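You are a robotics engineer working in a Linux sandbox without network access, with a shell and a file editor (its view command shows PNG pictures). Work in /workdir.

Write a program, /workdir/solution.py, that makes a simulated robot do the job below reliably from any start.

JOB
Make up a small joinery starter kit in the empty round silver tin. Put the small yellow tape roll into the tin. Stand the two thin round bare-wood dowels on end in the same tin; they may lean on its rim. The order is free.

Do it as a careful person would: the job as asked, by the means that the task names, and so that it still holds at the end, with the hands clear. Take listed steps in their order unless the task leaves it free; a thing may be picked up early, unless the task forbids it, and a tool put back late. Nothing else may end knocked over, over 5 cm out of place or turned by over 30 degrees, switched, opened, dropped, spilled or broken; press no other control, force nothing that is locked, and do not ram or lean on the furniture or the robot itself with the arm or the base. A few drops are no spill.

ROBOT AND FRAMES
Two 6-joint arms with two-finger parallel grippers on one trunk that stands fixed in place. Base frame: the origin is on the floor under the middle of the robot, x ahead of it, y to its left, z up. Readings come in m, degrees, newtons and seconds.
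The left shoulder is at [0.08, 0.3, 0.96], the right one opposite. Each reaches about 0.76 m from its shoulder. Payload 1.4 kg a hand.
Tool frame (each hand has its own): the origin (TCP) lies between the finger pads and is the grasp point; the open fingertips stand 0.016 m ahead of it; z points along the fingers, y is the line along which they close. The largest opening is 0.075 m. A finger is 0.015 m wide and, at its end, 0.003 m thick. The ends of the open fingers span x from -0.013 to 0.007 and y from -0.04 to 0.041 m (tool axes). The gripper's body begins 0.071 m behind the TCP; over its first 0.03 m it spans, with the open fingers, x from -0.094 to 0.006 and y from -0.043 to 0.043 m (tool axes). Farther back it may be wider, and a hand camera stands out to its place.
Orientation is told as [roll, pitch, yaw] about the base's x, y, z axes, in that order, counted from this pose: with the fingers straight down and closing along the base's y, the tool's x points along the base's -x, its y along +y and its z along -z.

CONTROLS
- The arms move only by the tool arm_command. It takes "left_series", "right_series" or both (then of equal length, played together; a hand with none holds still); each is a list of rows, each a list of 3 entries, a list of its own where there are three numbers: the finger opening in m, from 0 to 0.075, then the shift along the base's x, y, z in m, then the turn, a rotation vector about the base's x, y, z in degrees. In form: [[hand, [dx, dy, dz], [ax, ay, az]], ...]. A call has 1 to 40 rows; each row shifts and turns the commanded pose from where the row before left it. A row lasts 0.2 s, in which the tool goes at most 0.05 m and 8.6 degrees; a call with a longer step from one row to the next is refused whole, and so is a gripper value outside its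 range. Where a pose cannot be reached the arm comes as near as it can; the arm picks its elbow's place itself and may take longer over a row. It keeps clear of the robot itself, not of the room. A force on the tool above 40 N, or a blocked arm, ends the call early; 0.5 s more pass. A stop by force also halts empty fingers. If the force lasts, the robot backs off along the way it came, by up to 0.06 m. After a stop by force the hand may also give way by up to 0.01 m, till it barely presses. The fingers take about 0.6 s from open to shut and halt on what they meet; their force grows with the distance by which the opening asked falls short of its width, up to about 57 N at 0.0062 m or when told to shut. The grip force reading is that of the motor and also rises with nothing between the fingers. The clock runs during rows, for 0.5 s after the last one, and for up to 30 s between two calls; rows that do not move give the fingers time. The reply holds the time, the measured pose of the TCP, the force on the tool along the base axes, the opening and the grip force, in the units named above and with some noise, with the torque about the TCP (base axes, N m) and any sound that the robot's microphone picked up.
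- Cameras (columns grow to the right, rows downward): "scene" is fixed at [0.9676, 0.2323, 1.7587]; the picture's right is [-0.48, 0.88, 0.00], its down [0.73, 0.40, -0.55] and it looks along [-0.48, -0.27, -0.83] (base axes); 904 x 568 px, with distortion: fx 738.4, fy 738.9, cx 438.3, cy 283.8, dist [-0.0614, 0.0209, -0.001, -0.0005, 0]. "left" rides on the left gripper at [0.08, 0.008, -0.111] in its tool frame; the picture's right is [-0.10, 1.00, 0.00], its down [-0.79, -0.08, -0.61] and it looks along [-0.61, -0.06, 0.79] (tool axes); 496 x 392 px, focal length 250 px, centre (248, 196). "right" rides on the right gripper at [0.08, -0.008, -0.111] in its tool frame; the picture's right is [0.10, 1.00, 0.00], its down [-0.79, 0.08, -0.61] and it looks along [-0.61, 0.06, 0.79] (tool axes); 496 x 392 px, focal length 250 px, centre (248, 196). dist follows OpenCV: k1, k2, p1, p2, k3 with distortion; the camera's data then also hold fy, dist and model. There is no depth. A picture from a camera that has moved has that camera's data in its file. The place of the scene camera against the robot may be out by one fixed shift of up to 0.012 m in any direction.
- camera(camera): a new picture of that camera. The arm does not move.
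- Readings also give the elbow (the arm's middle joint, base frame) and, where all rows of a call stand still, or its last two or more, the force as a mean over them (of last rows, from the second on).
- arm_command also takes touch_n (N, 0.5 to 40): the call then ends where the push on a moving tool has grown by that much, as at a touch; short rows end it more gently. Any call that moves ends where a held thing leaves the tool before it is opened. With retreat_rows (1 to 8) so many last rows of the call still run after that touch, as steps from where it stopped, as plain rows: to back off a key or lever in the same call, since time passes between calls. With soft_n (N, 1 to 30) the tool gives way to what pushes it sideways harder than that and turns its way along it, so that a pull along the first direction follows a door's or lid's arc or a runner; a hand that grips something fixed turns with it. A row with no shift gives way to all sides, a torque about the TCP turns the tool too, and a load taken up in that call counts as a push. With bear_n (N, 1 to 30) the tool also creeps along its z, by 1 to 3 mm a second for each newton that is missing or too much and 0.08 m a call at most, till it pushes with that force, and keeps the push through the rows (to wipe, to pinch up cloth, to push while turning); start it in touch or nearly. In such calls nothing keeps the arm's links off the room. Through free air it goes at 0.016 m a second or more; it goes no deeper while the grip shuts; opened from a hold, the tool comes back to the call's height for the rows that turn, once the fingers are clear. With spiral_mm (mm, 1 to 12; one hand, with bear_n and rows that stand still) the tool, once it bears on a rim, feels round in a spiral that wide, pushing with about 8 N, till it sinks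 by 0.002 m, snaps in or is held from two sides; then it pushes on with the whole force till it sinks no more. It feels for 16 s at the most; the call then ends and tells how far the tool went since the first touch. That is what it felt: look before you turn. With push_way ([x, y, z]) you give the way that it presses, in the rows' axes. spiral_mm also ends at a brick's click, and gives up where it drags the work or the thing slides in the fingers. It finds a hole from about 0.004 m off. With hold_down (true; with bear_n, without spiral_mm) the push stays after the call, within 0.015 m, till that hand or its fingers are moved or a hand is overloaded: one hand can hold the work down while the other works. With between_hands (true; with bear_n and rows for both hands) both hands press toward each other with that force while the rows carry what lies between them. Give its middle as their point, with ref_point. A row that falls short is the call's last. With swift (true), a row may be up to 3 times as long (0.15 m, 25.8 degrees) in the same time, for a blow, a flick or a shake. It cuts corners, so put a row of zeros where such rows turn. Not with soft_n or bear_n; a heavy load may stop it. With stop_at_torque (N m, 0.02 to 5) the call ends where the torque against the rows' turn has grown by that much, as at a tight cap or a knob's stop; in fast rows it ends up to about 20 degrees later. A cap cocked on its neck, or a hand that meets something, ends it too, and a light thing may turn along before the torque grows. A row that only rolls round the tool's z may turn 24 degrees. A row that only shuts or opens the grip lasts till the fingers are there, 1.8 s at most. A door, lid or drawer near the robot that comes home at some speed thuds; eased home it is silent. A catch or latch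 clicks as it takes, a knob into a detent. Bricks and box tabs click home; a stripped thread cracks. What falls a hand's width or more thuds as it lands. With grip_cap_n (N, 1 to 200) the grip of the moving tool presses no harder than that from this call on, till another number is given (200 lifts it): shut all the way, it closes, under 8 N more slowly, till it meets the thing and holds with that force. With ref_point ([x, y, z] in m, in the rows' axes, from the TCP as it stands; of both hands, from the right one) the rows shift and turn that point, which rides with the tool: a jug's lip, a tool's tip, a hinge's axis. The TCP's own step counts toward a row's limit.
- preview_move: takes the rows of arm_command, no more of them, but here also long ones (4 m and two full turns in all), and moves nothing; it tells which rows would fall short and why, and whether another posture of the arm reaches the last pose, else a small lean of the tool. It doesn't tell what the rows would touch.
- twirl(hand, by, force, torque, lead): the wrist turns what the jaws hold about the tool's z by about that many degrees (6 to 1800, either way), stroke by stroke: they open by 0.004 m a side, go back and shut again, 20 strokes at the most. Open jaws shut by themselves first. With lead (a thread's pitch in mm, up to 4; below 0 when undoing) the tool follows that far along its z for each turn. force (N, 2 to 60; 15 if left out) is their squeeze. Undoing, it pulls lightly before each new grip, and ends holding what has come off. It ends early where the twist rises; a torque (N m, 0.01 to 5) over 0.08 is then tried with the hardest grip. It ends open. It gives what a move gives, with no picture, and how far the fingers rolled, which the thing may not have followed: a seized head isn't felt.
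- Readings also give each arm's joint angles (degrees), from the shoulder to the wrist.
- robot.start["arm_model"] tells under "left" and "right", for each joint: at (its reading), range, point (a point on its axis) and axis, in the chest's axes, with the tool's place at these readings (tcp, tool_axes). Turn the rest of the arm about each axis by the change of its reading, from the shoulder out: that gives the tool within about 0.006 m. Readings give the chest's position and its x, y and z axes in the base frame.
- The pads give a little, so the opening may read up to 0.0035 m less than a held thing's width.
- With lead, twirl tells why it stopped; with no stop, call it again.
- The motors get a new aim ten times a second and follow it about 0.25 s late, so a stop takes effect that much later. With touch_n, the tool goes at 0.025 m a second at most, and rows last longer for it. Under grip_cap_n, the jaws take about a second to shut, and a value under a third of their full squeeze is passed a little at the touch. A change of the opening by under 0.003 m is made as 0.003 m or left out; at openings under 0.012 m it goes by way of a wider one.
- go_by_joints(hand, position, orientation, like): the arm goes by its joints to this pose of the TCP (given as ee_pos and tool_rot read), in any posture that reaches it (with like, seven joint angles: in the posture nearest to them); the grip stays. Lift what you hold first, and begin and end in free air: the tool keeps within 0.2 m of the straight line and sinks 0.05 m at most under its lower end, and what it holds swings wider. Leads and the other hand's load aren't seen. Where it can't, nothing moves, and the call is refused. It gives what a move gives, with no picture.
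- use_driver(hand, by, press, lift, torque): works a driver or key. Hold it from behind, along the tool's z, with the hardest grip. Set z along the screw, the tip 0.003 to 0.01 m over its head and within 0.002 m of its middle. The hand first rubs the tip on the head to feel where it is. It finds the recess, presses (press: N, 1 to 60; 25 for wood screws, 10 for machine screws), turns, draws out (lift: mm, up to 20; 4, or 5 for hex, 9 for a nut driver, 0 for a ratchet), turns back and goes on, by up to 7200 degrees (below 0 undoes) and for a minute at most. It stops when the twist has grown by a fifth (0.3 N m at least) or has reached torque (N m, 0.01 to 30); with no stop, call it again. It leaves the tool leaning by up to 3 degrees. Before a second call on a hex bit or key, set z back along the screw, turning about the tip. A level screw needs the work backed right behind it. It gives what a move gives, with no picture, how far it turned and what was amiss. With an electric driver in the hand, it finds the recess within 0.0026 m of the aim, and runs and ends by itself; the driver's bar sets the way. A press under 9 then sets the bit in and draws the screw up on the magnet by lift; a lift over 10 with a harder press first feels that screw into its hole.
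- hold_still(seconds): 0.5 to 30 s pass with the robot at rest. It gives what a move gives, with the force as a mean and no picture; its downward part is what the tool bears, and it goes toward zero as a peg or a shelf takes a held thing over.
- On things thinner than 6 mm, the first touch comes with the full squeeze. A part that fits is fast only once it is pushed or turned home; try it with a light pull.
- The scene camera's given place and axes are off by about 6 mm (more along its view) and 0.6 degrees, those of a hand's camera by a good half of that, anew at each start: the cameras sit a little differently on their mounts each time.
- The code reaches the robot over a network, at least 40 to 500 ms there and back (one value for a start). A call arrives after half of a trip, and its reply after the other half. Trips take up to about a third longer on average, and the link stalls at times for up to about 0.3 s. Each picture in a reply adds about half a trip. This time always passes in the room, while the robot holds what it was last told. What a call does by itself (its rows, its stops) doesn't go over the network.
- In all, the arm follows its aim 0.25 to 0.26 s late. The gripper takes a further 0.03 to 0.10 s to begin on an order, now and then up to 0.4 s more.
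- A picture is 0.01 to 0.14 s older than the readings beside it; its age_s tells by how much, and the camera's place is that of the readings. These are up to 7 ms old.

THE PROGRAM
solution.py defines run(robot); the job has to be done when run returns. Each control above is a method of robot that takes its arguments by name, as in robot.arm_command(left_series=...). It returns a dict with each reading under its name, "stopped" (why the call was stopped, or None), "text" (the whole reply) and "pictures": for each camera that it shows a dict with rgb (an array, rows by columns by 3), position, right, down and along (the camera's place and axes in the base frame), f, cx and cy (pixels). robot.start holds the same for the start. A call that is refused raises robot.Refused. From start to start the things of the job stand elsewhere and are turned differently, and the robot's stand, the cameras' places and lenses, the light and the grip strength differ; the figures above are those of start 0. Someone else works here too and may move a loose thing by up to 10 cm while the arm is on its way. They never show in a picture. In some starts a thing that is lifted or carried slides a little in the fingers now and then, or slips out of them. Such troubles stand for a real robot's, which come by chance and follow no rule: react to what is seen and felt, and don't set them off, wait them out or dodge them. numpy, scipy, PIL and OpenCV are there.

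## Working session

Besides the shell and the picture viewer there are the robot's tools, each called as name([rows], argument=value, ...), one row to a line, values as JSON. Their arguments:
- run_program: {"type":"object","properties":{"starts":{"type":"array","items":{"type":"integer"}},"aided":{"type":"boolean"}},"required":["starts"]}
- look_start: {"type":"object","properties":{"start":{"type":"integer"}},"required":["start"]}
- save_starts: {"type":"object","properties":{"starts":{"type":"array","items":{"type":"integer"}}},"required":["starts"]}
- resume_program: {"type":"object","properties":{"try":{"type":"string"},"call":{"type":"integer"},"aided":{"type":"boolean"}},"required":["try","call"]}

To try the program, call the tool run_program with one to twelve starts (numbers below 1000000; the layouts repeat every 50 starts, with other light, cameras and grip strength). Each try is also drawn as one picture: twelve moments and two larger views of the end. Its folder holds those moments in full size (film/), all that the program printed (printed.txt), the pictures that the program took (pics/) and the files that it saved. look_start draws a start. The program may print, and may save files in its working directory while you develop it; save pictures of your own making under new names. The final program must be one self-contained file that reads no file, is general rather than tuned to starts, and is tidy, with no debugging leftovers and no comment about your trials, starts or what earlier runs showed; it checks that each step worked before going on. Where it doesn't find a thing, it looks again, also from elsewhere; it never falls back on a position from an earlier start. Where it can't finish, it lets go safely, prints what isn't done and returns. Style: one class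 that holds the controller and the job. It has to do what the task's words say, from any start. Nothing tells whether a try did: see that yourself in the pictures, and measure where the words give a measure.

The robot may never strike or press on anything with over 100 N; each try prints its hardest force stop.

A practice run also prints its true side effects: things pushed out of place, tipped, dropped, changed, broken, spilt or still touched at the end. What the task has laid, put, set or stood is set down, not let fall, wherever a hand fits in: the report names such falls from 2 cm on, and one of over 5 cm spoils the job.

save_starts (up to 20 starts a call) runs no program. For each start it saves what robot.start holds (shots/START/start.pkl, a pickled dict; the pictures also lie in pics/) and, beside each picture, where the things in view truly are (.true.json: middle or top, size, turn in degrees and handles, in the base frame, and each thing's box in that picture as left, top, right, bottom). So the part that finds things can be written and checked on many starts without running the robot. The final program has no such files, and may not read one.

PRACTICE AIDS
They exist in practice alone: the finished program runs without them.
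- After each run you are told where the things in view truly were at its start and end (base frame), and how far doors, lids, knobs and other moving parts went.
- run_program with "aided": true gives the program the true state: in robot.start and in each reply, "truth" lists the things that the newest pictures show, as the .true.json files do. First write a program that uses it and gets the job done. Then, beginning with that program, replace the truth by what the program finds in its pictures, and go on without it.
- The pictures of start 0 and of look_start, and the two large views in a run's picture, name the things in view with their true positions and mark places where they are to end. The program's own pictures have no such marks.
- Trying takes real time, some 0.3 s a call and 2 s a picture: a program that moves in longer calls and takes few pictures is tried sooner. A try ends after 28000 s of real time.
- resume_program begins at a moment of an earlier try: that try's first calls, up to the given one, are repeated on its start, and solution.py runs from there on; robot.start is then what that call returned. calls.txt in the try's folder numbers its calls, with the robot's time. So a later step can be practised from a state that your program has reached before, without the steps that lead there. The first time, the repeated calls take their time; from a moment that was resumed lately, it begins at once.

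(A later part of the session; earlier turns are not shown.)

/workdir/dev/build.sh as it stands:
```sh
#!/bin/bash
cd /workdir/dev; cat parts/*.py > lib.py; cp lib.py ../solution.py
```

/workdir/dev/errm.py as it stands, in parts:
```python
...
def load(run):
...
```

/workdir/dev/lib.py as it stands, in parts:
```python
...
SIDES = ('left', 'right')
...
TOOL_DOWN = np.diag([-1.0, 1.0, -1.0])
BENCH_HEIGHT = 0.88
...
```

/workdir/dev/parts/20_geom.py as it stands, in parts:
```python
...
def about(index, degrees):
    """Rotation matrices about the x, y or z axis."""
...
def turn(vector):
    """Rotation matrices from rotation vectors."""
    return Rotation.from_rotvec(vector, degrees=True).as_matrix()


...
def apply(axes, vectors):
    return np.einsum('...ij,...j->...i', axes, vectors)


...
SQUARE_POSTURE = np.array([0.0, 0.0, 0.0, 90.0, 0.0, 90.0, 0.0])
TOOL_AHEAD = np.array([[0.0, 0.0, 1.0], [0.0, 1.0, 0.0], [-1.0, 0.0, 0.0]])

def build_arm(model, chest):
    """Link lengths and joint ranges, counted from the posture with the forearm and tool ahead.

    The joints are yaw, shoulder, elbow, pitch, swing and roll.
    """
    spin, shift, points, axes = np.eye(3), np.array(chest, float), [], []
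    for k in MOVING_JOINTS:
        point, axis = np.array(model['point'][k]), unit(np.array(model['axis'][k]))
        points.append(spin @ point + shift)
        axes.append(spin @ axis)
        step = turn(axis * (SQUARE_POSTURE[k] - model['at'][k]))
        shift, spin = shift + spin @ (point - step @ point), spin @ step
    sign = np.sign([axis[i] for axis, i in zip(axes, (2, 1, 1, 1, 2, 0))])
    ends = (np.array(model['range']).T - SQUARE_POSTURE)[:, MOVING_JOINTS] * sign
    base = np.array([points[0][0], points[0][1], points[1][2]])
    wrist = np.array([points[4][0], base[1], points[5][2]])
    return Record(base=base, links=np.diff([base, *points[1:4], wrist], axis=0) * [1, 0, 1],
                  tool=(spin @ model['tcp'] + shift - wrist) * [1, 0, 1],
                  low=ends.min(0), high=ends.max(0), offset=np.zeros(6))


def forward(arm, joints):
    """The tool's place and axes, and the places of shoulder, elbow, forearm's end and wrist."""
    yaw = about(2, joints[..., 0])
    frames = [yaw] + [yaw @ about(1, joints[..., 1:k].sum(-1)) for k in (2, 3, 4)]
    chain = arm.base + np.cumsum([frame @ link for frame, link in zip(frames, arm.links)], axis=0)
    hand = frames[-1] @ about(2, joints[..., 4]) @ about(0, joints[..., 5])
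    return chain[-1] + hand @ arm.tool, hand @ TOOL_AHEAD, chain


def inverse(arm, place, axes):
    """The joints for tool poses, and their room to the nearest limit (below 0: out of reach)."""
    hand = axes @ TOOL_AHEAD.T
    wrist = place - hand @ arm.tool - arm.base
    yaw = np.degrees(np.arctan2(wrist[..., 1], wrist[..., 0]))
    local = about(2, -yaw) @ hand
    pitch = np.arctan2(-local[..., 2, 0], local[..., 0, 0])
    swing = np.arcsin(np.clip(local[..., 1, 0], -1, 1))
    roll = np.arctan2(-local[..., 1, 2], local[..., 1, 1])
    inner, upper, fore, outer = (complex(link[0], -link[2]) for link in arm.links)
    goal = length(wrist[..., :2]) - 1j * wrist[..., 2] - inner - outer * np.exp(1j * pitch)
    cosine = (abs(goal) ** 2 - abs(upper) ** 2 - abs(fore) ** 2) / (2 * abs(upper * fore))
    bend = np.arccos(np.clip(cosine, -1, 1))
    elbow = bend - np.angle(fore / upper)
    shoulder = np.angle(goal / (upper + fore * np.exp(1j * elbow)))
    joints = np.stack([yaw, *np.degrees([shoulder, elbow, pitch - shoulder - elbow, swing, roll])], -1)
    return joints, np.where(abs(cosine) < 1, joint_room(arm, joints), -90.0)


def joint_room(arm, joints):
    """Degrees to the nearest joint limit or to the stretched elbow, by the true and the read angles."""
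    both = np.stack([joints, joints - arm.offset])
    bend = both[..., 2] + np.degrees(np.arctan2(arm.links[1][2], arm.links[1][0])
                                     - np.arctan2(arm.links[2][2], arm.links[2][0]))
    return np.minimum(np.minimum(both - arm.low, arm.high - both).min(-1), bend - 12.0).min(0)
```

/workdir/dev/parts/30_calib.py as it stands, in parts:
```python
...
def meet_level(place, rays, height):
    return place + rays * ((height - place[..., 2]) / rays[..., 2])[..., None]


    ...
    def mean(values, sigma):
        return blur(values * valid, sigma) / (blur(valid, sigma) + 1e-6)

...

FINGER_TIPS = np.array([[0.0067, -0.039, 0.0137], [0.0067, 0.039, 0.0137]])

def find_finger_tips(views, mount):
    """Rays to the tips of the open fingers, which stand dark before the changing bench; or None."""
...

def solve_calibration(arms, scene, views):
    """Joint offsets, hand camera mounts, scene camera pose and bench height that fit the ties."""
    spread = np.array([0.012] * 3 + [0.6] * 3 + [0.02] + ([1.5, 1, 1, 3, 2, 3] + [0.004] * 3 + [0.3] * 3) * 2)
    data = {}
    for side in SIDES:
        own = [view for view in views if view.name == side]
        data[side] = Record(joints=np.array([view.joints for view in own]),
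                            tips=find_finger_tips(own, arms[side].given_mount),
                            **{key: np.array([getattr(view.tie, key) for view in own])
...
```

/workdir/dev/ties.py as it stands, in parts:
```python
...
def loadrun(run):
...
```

```bash
cd /workdir/dev; python3 - <<'E'
import re
p='parts/20_geom.py';s=open(p).read()
s=s.replace("low=ends.min(0), high=ends.max(0), offset=np.zeros(6))","low=ends.min(0), high=ends.max(0), tilt=np.eye(3), offset=np.zeros(6), flex=np.zeros(6))")
s=s.replace("    yaw = about(2, joints[..., 0])\n    frames","    yaw = arm.tilt @ about(2, joints[..., 0])\n    frames")
s=s.replace("""    hand = axes @ TOOL_AHEAD.T
    wrist = place - hand @ arm.tool - arm.base
""","""    hand = arm.tilt.T @ axes @ TOOL_AHEAD.T
    wrist = (place - arm.base) @ arm.tilt - hand @ arm.tool
""")
s=s.replace('''def joint_room(''','''def levers(arm, joints):
    """The lever of the hand's weight about each joint."""
    place, axes, _ = forward(arm, joints[..., None, :] + np.eye(7, 6, -1))
    height = (place + axes @ HAND_MASS)[..., 2]
    return np.degrees(height[..., :1] - height[..., 1:])


def joint_error(arm, joints):
    """How far the true joint angles lie from those that are read."""
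    return arm.offset + arm.flex * levers(arm, joints)


def joint_room(''')
s=s.replace("TOOL_AHEAD = np","HAND_MASS = np.array([-0.04, 0.0, -0.10])\nTOOL_AHEAD = np")
open(p,'w').write(s)
p='parts/30_calib.py';s=open(p).read()
s=s[:s.index('def solve_calibration')]+'''def solve_calibration(given, scene, views):
    """The true arms, scene camera and bench height that fit the ties, and each view's error.

    An arm may be off in its joint zeros, its camera's mount and the place and tilt of its base,
    and its joints flex under the weight of the hand.
    """
    per_arm = [1.0, 1.0, 1.0, 3.0, 2.0, 3.0] + [0.004] * 3 + [0.3] * 3 + [0.008] * 3 + [0.4, 0.8]
    spread = np.array([0.008] * 3 + [0.5] * 3 + [0.02] + [0.1, 0.5, 0.5, 2.0, 2.0, 2.0] + per_arm * 2)
    data = {}
    for side in SIDES:
        own = [view for view in views if view.name == side]
        joints = np.array([view.joints for view in own])
        data[side] = Record(views=own, joints=joints, levers=levers(given[side], joints),
                            tips=find_finger_tips(own, given[side].mount),
                            **{key: np.array([getattr(view.tie, key) for view in own])
                               for key in ('rays', 'scene_rays', 'weight')})

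    def unpack(x):
        x, arms = x * spread, {}
        for side, y in zip(SIDES, x[13:].reshape(2, -1)):
            arm = given[side]
            arms[side] = Record(**{**vars(arm), 'offset': y[:6], 'flex': USUAL_FLEX + x[7:13],
                                   'mount': (arm.mount[0] + y[6:9], turn(y[9:12]) @ arm.mount[1]),
                                   'base': arm.base + y[12:15], 'tilt': turn([y[15], y[16], 0.0])})
        return Record(scene=(scene.place + x[:3], turn(x[3:6]) @ scene.axes), bench=BENCH_HEIGHT + x[6], arms=arms)

    def misses(fit, side):
        arm, seen = fit.arms[side], data[side]
        place, axes, _ = forward(arm, seen.joints + arm.offset + arm.flex * seen.levers)
        rays = seen.rays @ np.swapaxes(axes @ arm.mount[1], 1, 2)
        here = meet_level((place + axes @ arm.mount[0])[:, None], rays, fit.bench)
        there = meet_level(fit.scene[0], seen.scene_rays @ fit.scene[1].T, fit.bench)
        return apply(seen.weight, (here - there)[..., :2])

    def misfit(x):
        fit, parts = unpack(x), [x]
        for side in SIDES:
            parts.append(misses(fit, side).ravel() / 0.002)
            if data[side].tips is not None:
                tips = (FINGER_TIPS - fit.arms[side].mount[0]) @ fit.arms[side].mount[1]
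                parts.append((tips[:, :2] / tips[:, 2:] - data[side].tips).ravel() / 0.0015)
        return np.concatenate(parts)

    result = unpack(least_squares(misfit, np.zeros(len(spread)), loss='soft_l1', f_scale=1.5).x)
    for side in SIDES:
        for view, miss in zip(data[side].views, misses(result, side)):
            view.error = np.sqrt((miss ** 2).mean())
    return result


'''
s=s.replace("FINGER_TIPS = ","USUAL_FLEX = np.array([0.0, 0.7, 0.7, 2.8, 4.8, 2.0])\nFINGER_TIPS = ")
open(p,'w').write(s)
E
./build.sh; cat > t3.py <<'E'
from ba import *
rng=np.random.default_rng(0)
for s in(4,9,12,16):
    _,arms,W=pickle.load(open(f'../runs/004_start{s}/ties.pkl','rb'));V=[v for v in W[1:] if v.tie]
    st,arms,_=loadrun(f'../runs/004_start{s}')
    t=time.time();full=solve_calibration(arms,W[0],V);print(s,full.bench,'%.1fs'%(time.time()-t),np.array([v.error for v in V]).round(4)[:]*1e3)
    V=[v for v in V if v.error<.0015];full=solve_calibration(arms,W[0],V);print('  ',full.bench,full.arms['left'].flex,[((a.base-arms[h].base)*1e3,Rotation.from_matrix(a.tilt).as_rotvec(degrees=True)[:2]) for h,a in full.arms.items()])
    pickle.dump(full,open(f'../runs/004_start{s}/fit.pkl','wb'))
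    for n in(8,12):
        E=[]
        for rep in range(4):
            sub=[v for h in SIDES for v in rng.choice([v for v in V if v.name==h],n,replace=False)]
            f=solve_calibration(arms,W[0],sub)
            for h,sg in zip(SIDES,(1,-1)):
                p=np.c_[rng.uniform(.4,.62,200),sg*rng.uniform(-.1,.3,200),np.full(200,.9)];R=about(2,rng.uniform(-90,90,200))@about(1,rng.uniform(-45,20,200))@TOOL_DOWN
                q,m=inverse(arms[h],p,R);q=q[m>0]
                pa,pb=[forward(a,q+joint_error(a,q))[0] for a in(full.arms[h],f.arms[h])]
                c=pa*[1,1,0]+[0,0,full.bench];ray=(c-full.scene[0])@full.scene[1];c2=meet_level(f.scene[0],ray@f.scene[1].T,f.bench)
                E.append(((pa-c)-(pb-c2))*1e3)
        print('   ',n,np.sqrt((np.concatenate(E)**2).mean(0)))
E
python3 t3.py
```

```text
4 0.8832669069801912 1.0s [0.5 0.3 0.5 1.  0.3 0.3 0.7 0.7 0.4 0.9 0.5 1.2 0.4 0.2 0.3 0.4 0.5 0.3 0.3 0.8 0.4 0.8 0.5 0.4 0.3 0.3 0.5 1.  0.2 0.7 0.5 0.7 0.5 0.6 0.6 0.5 0.5 0.4 0.6 0.6 0.7 0.4
 0.5 0.3 0.3 0.3 0.3 0.4 0.3 0.7 0.2 0.3]
   0.8832669069801912 [-0.    1.76  0.78  0.82  6.95  3.91] [(array([1.18, 6.16, 1.38]), array([ 0.19, -1.19])), (array([-0.22,  0.04,  4.47]), array([-0.1 , -0.25]))]
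    8 [1.34 0.8  0.84]
    12 [0.54 0.49 0.63]
9 0.8873084934076846 1.2s [0.6 0.5 0.3 1.2 0.4 0.4 0.6 0.8 0.7 0.6 0.5 0.7 0.7 0.4 0.6 0.6 0.8 0.5 0.6 0.7 1.  0.2 0.4 0.5 0.4 0.5 0.5 0.8 0.4 0.4 0.6 0.4 0.7 1.  0.3 0.7 0.5 0.7 0.4 0.4 0.5 0.4
 0.5 0.8 0.6 0.5 0.3 0.5 0.3 0.4 0.6]
   0.8873084934076846 [0.   1.51 0.79 1.86 7.   3.85] [(array([12.02,  1.97, -3.79]), array([-0.21, -0.44])), (array([-5.57,  4.04,  9.21]), array([ 0.03, -0.66]))]
    8 [1.27 0.83 1.47]
    12 [0.76 0.47 1.2 ]
12 0.8820540828829265 1.1s [0.5 0.4 0.2 0.6 0.3 0.3 0.5 0.7 0.5 0.5 0.2 0.7 0.5 0.7 0.9 1.1 0.9 0.4 0.5 0.5 0.5 0.4 0.4 0.5 0.4 0.6 0.5 0.3 0.2 0.8 0.5 0.5 0.4 0.3 0.5 0.5 0.6 0.6 0.6 0.5 0.8 0.4
 0.8 0.3 0.8 0.3 0.3 0.4 0.4 0.5 0.4 0.5]
   0.8820540828829265 [0.   1.32 0.38 1.08 4.74 6.26] [(array([-2.94, -2.79,  1.4 ]), array([ 0.28, -0.51])), (array([0.24, 0.44, 1.37]), array([ 0.01, -1.03]))]
    8 [2.74 1.9  2.32]
    12 [0.56 0.41 0.47]
16 0.8822571533391744 0.9s [0.7 0.4 0.5 0.3 0.3 0.8 1.3 6.4 0.8 0.6 0.7 0.4 0.9 0.7 0.7 0.9 1.8 0.8 0.5 0.7 0.6 0.7 0.5 0.7 0.2 0.5 0.3 0.3 0.3 0.3 0.4 0.6 0.6 0.6 0.6 0.5 0.8 0.5 0.5 0.3 0.5 0.5
 0.7 0.6 0.2 0.4 0.5 0.5 0.9 0.3]
   0.8837211265826329 [-0.    1.74  1.01  0.73  5.78  4.57] [(array([-12.73,  -3.56,   4.72]), array([ 0.17, -0.82])), (array([2.98, 3.28, 1.3 ]), array([ 0.03, -0.14]))]
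    8 [1.14 0.7  1.01]
    12 [0.98 0.62 0.88]
```

```bash
cd /workdir; ls; ls dev dev/parts runs; wc -l dev/parts/*; cat dev/parts/10_head.py dev/parts/20_geom.py
```

```text
dev
pics
runs
shots
solution.py
start0
dev:
arm.py
ba.py
base.py
base2.py
build.sh
errm.py
exlib.py
kin.py
lib.py
m1.png
m2.png
mont.py
parts
reg.py
t1.py
t2.py
t3.py
t4.py
t5.py
tex.py
ties.py

dev/parts:
10_head.py
20_geom.py
30_calib.py
40_find.py

runs:
002_start4
003_start7
004_start12
004_start16
004_start4
004_start9
   24 dev/parts/10_head.py
  133 dev/parts/20_geom.py
  190 dev/parts/30_calib.py
  201 dev/parts/40_find.py
  548 total
"""Puts a tape roll into a tin and stands two dowels in it.

Each arm first calibrates itself against the grain of the bench. Things are then found by fitting
their shapes to the pictures, and each grasp is planned together with the way of setting down.
Lengths are in metres and angles in degrees; a pose is a pair of a place and a matrix of axes.
"""
from types import SimpleNamespace as Record

import cv2
import numpy as np
from scipy.optimize import least_squares
from scipy.spatial import cKDTree
from scipy.spatial.transform import Rotation

SIDES = ('left', 'right')
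UP = np.array([0.0, 0.0, 1.0])
TOOL_DOWN = np.diag([-1.0, 1.0, -1.0])

BENCH_HEIGHT = 0.88
TIN_RADIUS, TIN_INSIDE, TIN_HEIGHT, TIN_FLOOR = 0.045, 0.0435, 0.075, 0.002
TAPE_RADIUS, TAPE_HOLE, TAPE_HEIGHT = 0.031, 0.016, 0.019
DOWEL_RADIUS, DOWEL_LENGTH = 0.005, 0.14


# ---------------------------------------------------------------- geometry and kinematics

def length(vectors):
    return np.linalg.norm(vectors, axis=-1)


def unit(vectors):
    return vectors / np.maximum(length(vectors), 1e-9)[..., None]


def grid(*values):
    """All combinations of the values, one flat array for each argument."""
    return [a.ravel() for a in np.meshgrid(*values, indexing='ij')]


def heading(degrees):
    """Level unit vectors."""
    angle = np.radians(degrees)
    return np.stack([np.cos(angle), np.sin(angle), np.zeros_like(angle)], -1)


def about(index, degrees):
    """Rotation matrices about the x, y or z axis."""
    angle = np.radians(np.asarray(degrees, float))
    i, j = (index + 1) % 3, (index + 2) % 3
    out = np.zeros(angle.shape + (3, 3))
    out[..., index, index] = 1.0
    out[..., i, i] = out[..., j, j] = np.cos(angle)
    out[..., j, i] = np.sin(angle)
    out[..., i, j] = -np.sin(angle)
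    return out


def turn(vector):
    """Rotation matrices from rotation vectors."""
    return Rotation.from_rotvec(vector, degrees=True).as_matrix()


def turn_between(before, after):
    return Rotation.from_matrix(after @ np.swapaxes(before, -1, -2)).as_rotvec(degrees=True)


def carry(points, place, axes):
    """Points that ride with a pose, or with each of many poses, in the base frame."""
    return place[..., None, :] + points @ np.swapaxes(axes, -1, -2)


def apply(axes, vectors):
    return np.einsum('...ij,...j->...i', axes, vectors)


def gap_to_rod(points, start, end):
    """Distance of points from a line segment."""
    run = end - start
    share = np.clip(((points - start) * run).sum(-1) / (run * run).sum(-1), 0, 1)
    return length(points - start - share[..., None] * run)


MOVING_JOINTS = [0, 1, 3, 4, 5, 6]
SQUARE_POSTURE = np.array([0.0, 0.0, 0.0, 90.0, 0.0, 90.0, 0.0])
HAND_MASS = np.array([-0.04, 0.0, -0.10])
TOOL_AHEAD = np.array([[0.0, 0.0, 1.0], [0.0, 1.0, 0.0], [-1.0, 0.0, 0.0]])


def build_arm(model, chest):
    """Link lengths and joint ranges, counted from the posture with the forearm and tool ahead.

    The joints are yaw, shoulder, elbow, pitch, swing and roll.
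    """
    spin, shift, points, axes = np.eye(3), np.array(chest, float), [], []
    for k in MOVING_JOINTS:
        point, axis = np.array(model['point'][k]), unit(np.array(model['axis'][k]))
        points.append(spin @ point + shift)
        axes.append(spin @ axis)
        step = turn(axis * (SQUARE_POSTURE[k] - model['at'][k]))
        shift, spin = shift + spin @ (point - step @ point), spin @ step
    sign = np.sign([axis[i] for axis, i in zip(axes, (2, 1, 1, 1, 2, 0))])
    ends = (np.array(model['range']).T - SQUARE_POSTURE)[:, MOVING_JOINTS] * sign
    base = np.array([points[0][0], points[0][1], points[1][2]])
    wrist = np.array([points[4][0], base[1], points[5][2]])
    return Record(base=base, links=np.diff([base, *points[1:4], wrist], axis=0) * [1, 0, 1],
                  tool=(spin @ model['tcp'] + shift - wrist) * [1, 0, 1],
                  low=ends.min(0), high=ends.max(0), tilt=np.eye(3), offset=np.zeros(6), flex=np.zeros(6))


def forward(arm, joints):
    """The tool's place and axes, and the places of shoulder, elbow, forearm's end and wrist."""
    yaw = arm.tilt @ about(2, joints[..., 0])
    frames = [yaw] + [yaw @ about(1, joints[..., 1:k].sum(-1)) for k in (2, 3, 4)]
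    chain = arm.base + np.cumsum([frame @ link for frame, link in zip(frames, arm.links)], axis=0)
    hand = frames[-1] @ about(2, joints[..., 4]) @ about(0, joints[..., 5])
    return chain[-1] + hand @ arm.tool, hand @ TOOL_AHEAD, chain


def inverse(arm, place, axes):
    """The joints for tool poses, and their room to the nearest limit (below 0: out of reach)."""
    hand = arm.tilt.T @ axes @ TOOL_AHEAD.T
    wrist = (place - arm.base) @ arm.tilt - hand @ arm.tool
    yaw = np.degrees(np.arctan2(wrist[..., 1], wrist[..., 0]))
    local = about(2, -yaw) @ hand
    pitch = np.arctan2(-local[..., 2, 0], local[..., 0, 0])
    swing = np.arcsin(np.clip(local[..., 1, 0], -1, 1))
    roll = np.arctan2(-local[..., 1, 2], local[..., 1, 1])
    inner, upper, fore, outer = (complex(link[0], -link[2]) for link in arm.links)
    goal = length(wrist[..., :2]) - 1j * wrist[..., 2] - inner - outer * np.exp(1j * pitch)
    cosine = (abs(goal) ** 2 - abs(upper) ** 2 - abs(fore) ** 2) / (2 * abs(upper * fore))
    bend = np.arccos(np.clip(cosine, -1, 1))
    elbow = bend - np.angle(fore / upper)
    shoulder = np.angle(goal / (upper + fore * np.exp(1j * elbow)))
    joints = np.stack([yaw, *np.degrees([shoulder, elbow, pitch - shoulder - elbow, swing, roll])], -1)
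    return joints, np.where(abs(cosine) < 1, joint_room(arm, joints), -90.0)


def levers(arm, joints):
    """The lever of the hand's weight about each joint."""
    place, axes, _ = forward(arm, joints[..., None, :] + np.eye(7, 6, -1))
    height = (place + axes @ HAND_MASS)[..., 2]
    return np.degrees(height[..., :1] - height[..., 1:])


def joint_error(arm, joints):
    """How far the true joint angles lie from those that are read."""
    return arm.offset + arm.flex * levers(arm, joints)


def joint_room(arm, joints):
    """Degrees to the nearest joint limit or to the stretched elbow, by the true and the read angles."""
    both = np.stack([joints, joints - arm.offset])
    bend = both[..., 2] + np.degrees(np.arctan2(arm.links[1][2], arm.links[1][0])
                                     - np.arctan2(arm.links[2][2], arm.links[2][0]))
    return np.minimum(np.minimum(both - arm.low, arm.high - both).min(-1), bend - 12.0).min(0)
```

```bash
cd /workdir; cat dev/parts/30_calib.py dev/parts/40_find.py
```

```text
# ---------------------------------------------------------------- cameras and calibration

MAP_CELL = 0.00125
MAP_X, MAP_Y = np.arange(0.28, 0.90, MAP_CELL), np.arange(-0.58, 0.58, MAP_CELL)


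def make_view(name, picture):
    axes = Rotation.from_matrix(np.array([picture[k] for k in ('right', 'down', 'along')]).T)
    return Record(name=name, rgb=np.ascontiguousarray(picture['rgb']),
                  place=np.array(picture['position'], float), axes=axes.as_matrix(),
                  focal=np.array([picture['f'], picture.get('fy', picture['f'])], float),
                  centre=np.array([picture['cx'], picture['cy']]) - 0.5,
                  dist=np.array(picture.get('dist', np.zeros(5)), float))


def project(view, points):
    local = (points - view.place) @ view.axes
    x, y = np.moveaxis(np.clip(local[..., :2] / np.maximum(local[..., 2:], 1e-3), -1.5, 1.5), -1, 0)
    if view.dist.any():
        k1, k2, p1, p2, k3 = view.dist
        r2 = x * x + y * y
        gain = 1 + r2 * (k1 + r2 * (k2 + r2 * k3))
        x, y = (x * gain + 2 * p1 * x * y + p2 * (r2 + 2 * x * x),
                y * gain + 2 * p2 * x * y + p1 * (r2 + 2 * y * y))
    return np.stack([x, y], -1) * view.focal + view.centre


def in_picture(view, pixels, border=1):
    return ((pixels > border) & (pixels < np.array(view.rgb.shape[1::-1]) - 1 - border)).all(-1)


def sample(image, pixels):
    """Image values at pixels of any array shape."""
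    flat = pixels.reshape(-1, 2).astype(np.float32)
    padded = np.pad(flat, ((0, -len(flat) % 1024), (0, 0))).reshape(-1, 1024, 2)
    values = cv2.remap(image, padded, None, cv2.INTER_LINEAR, borderMode=cv2.BORDER_REPLICATE)
    return values.reshape((-1,) + image.shape[2:])[:len(flat)].reshape(pixels.shape[:-1] + image.shape[2:])


def meet_level(place, rays, height):
    return place + rays * ((height - place[..., 2]) / rays[..., 2])[..., None]


def map_points(height, stride=1):
    x, y = np.meshgrid(MAP_X[::stride], MAP_Y[::stride], indexing='ij')
    return np.stack([x, y, np.full_like(x, height)], -1)


def blur(image, sigma):
    return cv2.GaussianBlur(image, (0, 0), sigma)


def grain_map(view, height):
    """The bench seen from straight above, reduced to its grain, and where that is valid."""
    points = map_points(height)
    pixels = project(view, points)
    rgb = sample(view.rgb, pixels).astype(np.float32)
    grey, away = rgb.mean(-1), points - view.place
    valid = in_picture(view, pixels) & (length(away[..., :2]) < -2.2 * away[..., 2])
    valid = cv2.erode((valid & (grey > 60) & (rgb[..., 2] < 250)).astype(np.float32), np.ones((5, 5)))

    def mean(values, sigma):
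        return blur(values * valid, sigma) / (blur(valid, sigma) + 1e-6)

    grain = mean(np.log(grey + 8), 0.8) - mean(np.log(grey + 8), 5)
    return grain / np.sqrt(mean(grain ** 2, 12) + 1e-4) * valid, valid


def match_grain(view, reference, height, reach):
    """Bench points as a view has them, as the reference has them, and how sharply each is fixed."""
    grain, valid = grain_map(view, height)
    padded, half, found = np.pad(reference, reach), 14, []
    whole = cv2.blur(valid, (2 * half + 1,) * 2) > 0.9
    for i, j in np.argwhere(whole[half:-half:12, half:-half:12]) * 12 + half:
        window = padded[i - half:i + half + 2 * reach + 1, j - half:j + half + 2 * reach + 1]
        fit = cv2.matchTemplate(window, grain[i - half:i + half + 1, j - half:j + half + 1],
                                cv2.TM_CCOEFF_NORMED)
        a, b = np.unravel_index(fit.argmax(), fit.shape)
        if fit[a, b] < 0.35 or not (0 < a < 2 * reach and 0 < b < 2 * reach):
            continue
        peak = fit[a - 1:a + 2, b - 1:b + 2].astype(float)
        mixed = (peak[0, 2] + peak[2, 0] - peak[0, 0] - peak[2, 2]) / 4
        sharp = np.array([[-np.diff(peak[:, 1], 2)[0], mixed], [mixed, -np.diff(peak[1], 2)[0]]])
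        if np.linalg.eigvalsh(sharp)[0] > 1e-3:
            slope = np.array([peak[2, 1] - peak[0, 1], peak[1, 2] - peak[1, 0]]) / 2
            shift = np.clip(np.linalg.solve(sharp, slope), -1, 1) + [a - reach, b - reach]
            here = np.array([MAP_X[i], MAP_Y[j], height])
            found.append((here, here + np.append(shift * MAP_CELL, 0),
                          np.linalg.cholesky(sharp / np.trace(sharp)).T))
    return [np.array(column) for column in zip(*found)] if len(found) >= 20 else None


def tie_to_scene(view, scene, reference, height):
    """Pairs of rays, of a hand camera and of the scene camera, that meet on the bench; or None."""
    trial = Record(**vars(view))
    for reach in (36, 8, 3):
        matches = match_grain(trial, reference, height, reach)
        if matches is None:
            return None
        if reach > 10:
            agree = cv2.estimateAffine2D(matches[0][:, :2] * 1e3, matches[1][:, :2] * 1e3,
                                         ransacReprojThreshold=4, maxIters=5000)[1].ravel() > 0
            matches = [column[agree] for column in matches]
        here, there, weight = matches
        rays = (here - trial.place) @ trial.axes

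        def misfit(x):
            hits = meet_level(view.place + x[:3], rays @ (turn(x[3:]) @ view.axes).T, height)
            return np.concatenate([apply(weight, (hits - there)[:, :2]).ravel() / 0.0005, x[:3] / 0.02, x[3:] / 5])

        best = least_squares(misfit, np.zeros(6), loss='soft_l1', x_scale=[0.005] * 3 + [1] * 3)
        trial.place, trial.axes = view.place + best.x[:3], turn(best.x[3:]) @ view.axes
    good = np.flatnonzero(length(best.fun[:-6].reshape(-1, 2)) < 1.5)
    if len(good) < max(25, 0.6 * len(rays)):
        return None
    good = good[np.linspace(0, len(good) - 1, 60).astype(int)]
    return Record(rays=rays[good], scene_rays=(there[good] - scene.place) @ scene.axes, weight=weight[good])


USUAL_FLEX = np.array([0.0, 0.7, 0.7, 2.8, 4.8, 2.0])
FINGER_TIPS = np.array([[0.0067, -0.039, 0.0137], [0.0067, 0.039, 0.0137]])


def find_finger_tips(views, mount):
    """Rays to the tips of the open fingers, which stand dark before the changing bench; or None."""
    grey = np.percentile([view.rgb.mean(-1) for view in views], 60, axis=0).astype(np.float32)
    camera = Record(**{**vars(views[0]), 'place': mount[0], 'axes': mount[1]})
    rays = []
    for u, v in project(camera, FINGER_TIPS).astype(int):
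        window = cv2.resize(grey[v - 24:v + 32, u - 24:u + 24], None, fx=4, fy=4, interpolation=cv2.INTER_CUBIC)
        dark = window < (np.percentile(window[-40:], 10) + np.median(window[:60])) / 2
        labels = cv2.connectedComponents(dark.astype(np.uint8))[1]
        rows, columns = np.nonzero(labels == np.bincount(labels[-1], dark[-1]).argmax())
        if rows.min() < 2:
            return None
        tip = (np.array([columns[rows < rows.min() + 8].mean(), rows.min()]) + 0.5) / 4 - 0.5
        rays.append((tip + [u - 24, v - 24] - camera.centre) / camera.focal)
    return np.array(rays)


def solve_calibration(given, scene, views):
    """The true arms, scene camera and bench height that fit the ties, and each view's error.

    An arm may be off in its joint zeros, its camera's mount and the place and tilt of its base,
    and its joints flex under the weight of the hand.
    """
    per_arm = [1.0, 1.0, 1.0, 3.0, 2.0, 3.0] + [0.004] * 3 + [0.3] * 3 + [0.008] * 3 + [0.4, 0.8]
    spread = np.array([0.008] * 3 + [0.5] * 3 + [0.02] + [0.1, 0.5, 0.5, 2.0, 2.0, 2.0] + per_arm * 2)
    data = {}
    for side in SIDES:
        own = [view for view in views if view.name == side]
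        joints = np.array([view.joints for view in own])
        data[side] = Record(views=own, joints=joints, levers=levers(given[side], joints),
                            tips=find_finger_tips(own, given[side].mount),
                            **{key: np.array([getattr(view.tie, key) for view in own])
                               for key in ('rays', 'scene_rays', 'weight')})

    def unpack(x):
        x, arms = x * spread, {}
        for side, y in zip(SIDES, x[13:].reshape(2, -1)):
            arm = given[side]
            arms[side] = Record(**{**vars(arm), 'offset': y[:6], 'flex': USUAL_FLEX + x[7:13],
                                   'mount': (arm.mount[0] + y[6:9], turn(y[9:12]) @ arm.mount[1]),
                                   'base': arm.base + y[12:15], 'tilt': turn([y[15], y[16], 0.0])})
        return Record(scene=(scene.place + x[:3], turn(x[3:6]) @ scene.axes), bench=BENCH_HEIGHT + x[6], arms=arms)

    def misses(fit, side):
        arm, seen = fit.arms[side], data[side]
        place, axes, _ = forward(arm, seen.joints + arm.offset + arm.flex * seen.levers)
        rays = seen.rays @ np.swapaxes(axes @ arm.mount[1], 1, 2)
        here = meet_level((place + axes @ arm.mount[0])[:, None], rays, fit.bench)
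        there = meet_level(fit.scene[0], seen.scene_rays @ fit.scene[1].T, fit.bench)
        return apply(seen.weight, (here - there)[..., :2])

    def misfit(x):
        fit, parts = unpack(x), [x]
        for side in SIDES:
            parts.append(misses(fit, side).ravel() / 0.002)
            if data[side].tips is not None:
                tips = (FINGER_TIPS - fit.arms[side].mount[0]) @ fit.arms[side].mount[1]
                parts.append((tips[:, :2] / tips[:, 2:] - data[side].tips).ravel() / 0.0015)
        return np.concatenate(parts)

    result = unpack(least_squares(misfit, np.zeros(len(spread)), loss='soft_l1', f_scale=1.5).x)
    for side in SIDES:
        for view, miss in zip(data[side].views, misses(result, side)):
            view.error = np.sqrt((miss ** 2).mean())
    return result


# ---------------------------------------------------------------- finding things

FINGER_PROFILE = np.array([[0.016, -0.005, 0.003], [-0.018, -0.039, 0.007], [-0.037, -0.062, 0.0145],
                           [-0.050, -0.094, 0.020], [-0.071, -0.094, 0.020]])
FINGER_FRONT = 0.007
RING = heading(np.arange(0.0, 360.0, 7.5))


def finger_edges(opening, sign, depths):
    """The four long edges of a finger; the profile gives depth, back edge and thickness."""
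    back, thick = (np.interp(-depths, -FINGER_PROFILE[:, 0], FINGER_PROFILE[:, k]) for k in (1, 2))
    return np.array([np.stack(np.broadcast_arrays(x, sign * (opening / 2 + y), depths), -1)
                     for x in (back, FINGER_FRONT) for y in (0.0, thick)])


def add_features(view, tool=None, opening=None):
    """Colour measures for the searches, and the part of the picture that the own hand leaves free."""
    logs = np.log(blur(view.rgb.astype(np.float32), 0.6) + 10)
    red, yellow = logs[..., 0] - logs[..., 1], logs[..., 1] - logs[..., 2]
    view.light = logs.mean(-1)
    view.yellow = np.clip((yellow - 0.75 * np.abs(red) - 0.45) / 0.3, 0, 1)
    view.warmth = (red + yellow) * np.clip((0.8 - red) / 0.2, 0, 1)
    view.wood = view.warmth * (1 - view.yellow)
    view.free = np.ones(view.rgb.shape[:2], np.float32)
    if tool is not None:
        body = np.stack(grid([-0.098, 0.006], [-0.045, 0.045], [-0.071, -0.085]), -1)
        for part in [body] + [finger_edges(opening, sign, FINGER_PROFILE[k:k + 2, 0]).reshape(-1, 3)
                              for sign in (-1, 1) for k in range(len(FINGER_PROFILE) - 1)]:
            cv2.fillConvexPoly(view.free, cv2.convexHull(project(view, carry(part, *tool)).round().astype(np.int32)), 0)
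    view.free = cv2.erode(view.free, np.ones((5, 5)), borderValue=0)


def visible(view, points, tin=None):
    """1 where points show in the picture, past the own hand and the wall of the tin."""
    seen = sample(view.free, project(view, points)) > 0.5
    if tin is not None:
        ray, start = view.place - points, points - tin
        rise = np.clip((TIN_HEIGHT - start[..., 2]) / np.maximum(ray[..., 2], 1e-3), 0, 1)
        start, ray = start[..., :2], ray[..., :2] * rise[..., None] + 1e-6
        inside = length(start) < TIN_RADIUS
        seen &= np.where(inside, length(start + ray) < TIN_INSIDE - 0.002,
                         (rise == 0) | (gap_to_rod(np.zeros(2), start, start + ray) > TIN_RADIUS))
    return seen


def pooled(parts):
    """Mean of (values, weights) pairs over views, held down where little was seen."""
    total = sum((values * weights).mean(-1) for values, weights in parts)
    return total / np.maximum(sum(weights.mean(-1) for _, weights in parts), 0.4)


def dowel_score(views, ends, tin=None):
    """How well rods, given by their two ends, match warm bars with ends: up to about 1."""
    start, axis = ends[:, None, 0], unit(ends[:, None, 1] - ends[:, None, 0])
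    line = start + axis * np.linspace(0.004, DOWEL_LENGTH - 0.004, 18)[:, None]
    outward = axis * np.array([-1.0, 1.0])[:, None]
    sides, tips = [], []
    for view in views:
        def wood(points):
            return sample(view.wood, project(view, points))

        sight = unit(ends.mean(1, keepdims=True) - view.place)
        across = unit(np.cross(axis, sight)) * DOWEL_RADIUS
        steps = np.array([wood(line + 0.6 * k * across) - wood(line + 1.45 * k * across) for k in (-1, 1)])
        steps = np.tanh(steps / 0.15)
        sides.append((0.6 * steps.min(0) + 0.4 * steps.mean(0), visible(view, line, tin)))
        slant = (axis * sight).sum(-1, keepdims=True)
        edge = ends + outward * DOWEL_RADIUS * np.minimum(abs(slant) / np.sqrt(1.001 - slant ** 2), 2)
        step = sum(wood(edge - k * outward) - wood(edge + k * outward) for k in (0.0015, 0.003, 0.007)) / 3
        tips.append((np.tanh(step / 0.2), visible(view, edge + 0.004 * outward, tin)))
    return 0.7 * pooled(sides) + 0.3 * pooled(tips)


def tape_score(views, centres, axes=UP, tin=None):
    """How well rolls match the outline and hole of a yellow patch: up to 1."""
    centres, axes = centres[:, None], np.broadcast_to(axes, centres.shape)[:, None]
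    first = unit(np.cross(axes, [0.8, 0.6, 0.01]))
    spokes = RING[:, :1] * first + RING[:, 1:2] * np.cross(axes, first)
    parts = []
    for view in views:
        def yellow(points):
            return sample(view.yellow, project(view, points))

        top = axes * np.sign(((view.place - centres) * axes).sum(-1, keepdims=True)) * TAPE_HEIGHT / 2
        facing = ((view.place - centres - spokes * TAPE_RADIUS) * spokes).sum(-1, keepdims=True) > 0
        rim = centres + np.where(facing, -top, top) + spokes * TAPE_RADIUS
        outline = sum(yellow(rim - k * spokes) - yellow(rim + k * spokes) for k in (0.001, 0.0025, 0.006)) / 3
        parts.append((outline, visible(view, rim, tin)))
        hole = centres + top + spokes * (TAPE_HOLE + 0.0015)
        inner = sum(yellow(hole + k * spokes) - yellow(hole - k * spokes) for k in (0.001, 0.0025, 0.006)) / 3
        parts.append((inner, 0.7 * visible(view, hole, tin)))
    return pooled(parts)


def tin_score(views, feet):
    """How well upright tins, given by the middle of the foot, match a rim and a base: up to 1."""
    parts = []
    for view in views:
        def step(image, points, gap):
            return sample(image, project(view, points + gap * RING)) - sample(image, project(view, points - gap * RING))

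        rim = feet[:, None] + TIN_HEIGHT * UP + RING * (TIN_RADIUS + TIN_INSIDE) / 2
        edge = sum(np.tanh(step(view.warmth, rim, k) / 0.2 + abs(step(view.light, rim, k)) / 0.8)
                   for k in (0.0015, 0.003, 0.006)) / 3
        parts.append((edge, visible(view, rim)))
        base = feet[:, None] + RING * TIN_RADIUS
        facing = (unit(view.place - base) * RING).sum(-1) > 0.1
        edge = sum(np.tanh(step(view.light, base, k) / 0.25) for k in (0.0015, 0.004)) / 2
        parts.append((edge, 0.5 * facing * visible(view, base)))
    return pooled(parts)


def polish(score, start, spread, count=160, rounds=7):
    """The best parameters near a start by narrowing random search, and their score."""
    rng = np.random.default_rng(0)
    best, spread = np.array(start, float), np.array(spread, float)
    for _ in range(rounds):
        trials = np.vstack([best, best + spread * rng.normal(size=(count, len(best)))])
        values = score(trials)
        order = np.argsort(-values)
        best, spread = trials[order[0]], np.maximum(trials[order[:count // 10]].std(0), 0.45 * spread)
    return best, values[order[0]]


def on_level(xy, height):
    return np.concatenate([xy, np.full_like(xy[..., :1], height)], -1)


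def lying_ends(x, bench):
    """The ends of lying dowels from their x, y and heading."""
    middle = on_level(x[..., :2], bench + DOWEL_RADIUS)[..., None, :]
    return middle + heading(x[..., 2:]) * np.array([[-0.5], [0.5]]) * DOWEL_LENGTH


def fit_thing(kind, views, x, bench, spread, tin=None):
    """Fits a tin, a flat tape roll or a lying dowel, given as x, y (and heading), to the views."""
    score = {'tin': lambda x: tin_score(views, on_level(x, bench)),
             'tape': lambda x: tape_score(views, on_level(x, bench + TAPE_HEIGHT / 2), tin=tin),
             'dowel': lambda x: dowel_score(views, lying_ends(x, bench), tin)}[kind]
    x, value = polish(score, x, [spread, spread, 600 * spread][:len(x)])
    return Record(kind=kind, x=x, score=value)


def fused_map(views, feature, height):
    """A colour measure on a level plane, less its surroundings, as a mean over the views."""
    points = map_points(height, 2)
    total, weight = 0.0, 1e-3
    for view in views:
        away = points - view.place
        seen = (visible(view, points) & (length(away[..., :2]) < -2.5 * away[..., 2])).astype(np.float32)
        values = sample(getattr(view, feature), project(view, points))
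        total = total + seen * np.clip(values - blur(values * seen, 20) / (blur(seen, 20) + 1e-6), -0.4, 0.4)
        weight = weight + seen
    return total / weight


def search(kind, views, bench, tin=None, count=5):
    """The likeliest places of a kind of thing anywhere on the bench, fitted, the best first."""
    feature, height = {'tin': ('warmth', TIN_HEIGHT), 'tape': ('yellow', TAPE_HEIGHT),
                       'dowel': ('wood', DOWEL_RADIUS)}[kind]
    image = fused_map(views, feature, bench + height)
    offsets = np.stack(np.meshgrid(*[np.arange(-36, 37) * 2 * MAP_CELL] * 2, indexing='ij'), -1)
    radius = length(offsets)

    def mean(region):
        return cv2.filter2D(image, -1, (region / region.sum()).astype(np.float32))

    headings = np.arange(0.0, 180.0, 5.0)
    if kind == 'dowel':
        responses = []
        for angle in headings:
            along, across = np.moveaxis(offsets @ about(2, angle)[:2, :2], -1, 0)
            halves = [abs(along - k * DOWEL_LENGTH / 4) < DOWEL_LENGTH / 4 for k in (-1, 1)]
            cores = [mean(half & (abs(across) < 0.0035)) for half in halves]
            flanks = [mean((abs(along) < DOWEL_LENGTH / 2) & (abs(across - k) < 0.003)) for k in (-0.011, 0.011)]
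            beyond = mean((abs(abs(along) - DOWEL_LENGTH / 2 - 0.012) < 0.007) & (abs(across) < 0.0035))
            responses.append(np.minimum(*cores) - np.maximum(np.maximum(*flanks), beyond))
    elif kind == 'tape':
        responses = [mean((radius > TAPE_HOLE) & (radius < TAPE_RADIUS)) - mean(abs(radius - 0.048) < 0.006)]
    else:
        responses = [mean(abs(radius - TIN_RADIUS - 0.005) < 0.004) - mean(abs(radius - TIN_RADIUS + 0.006) < 0.004)]
    response, which, found = np.max(responses, 0), np.argmax(responses, 0), []
    for _ in range(count):
        i, j = np.unravel_index(response.argmax(), response.shape)
        x = np.array([MAP_X[2 * i], MAP_Y[2 * j]] + [headings[which[i, j]]] * (kind == 'dowel'))
        found.append(fit_thing(kind, views, x, bench, 0.003, tin))
        taken = lying_ends(x, bench)[:, :2] if kind == 'dowel' else x + [[0, 0], [0, 1e-3]]
        response[gap_to_rod(map_points(0, 2)[..., :2], *taken) < (0.012 if kind == 'dowel' else 0.03)] = -1
    return sorted(found, key=lambda thing: -thing.score)


def bare_bench(views, bench):
    """A map of where the views agree on the grain, so that nothing stands there."""
    total, squares, count = 0.0, 0.0, 0.0
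    for view in views:
        grain, valid = grain_map(view, bench)
        grain = blur(grain, 1.0)
        total, squares, count = total + grain, squares + grain ** 2, count + valid
    return blur(total ** 2 - squares, 7) > 0.12 * blur(np.maximum(count - 1, 1) * squares, 7) + 1e-3
```

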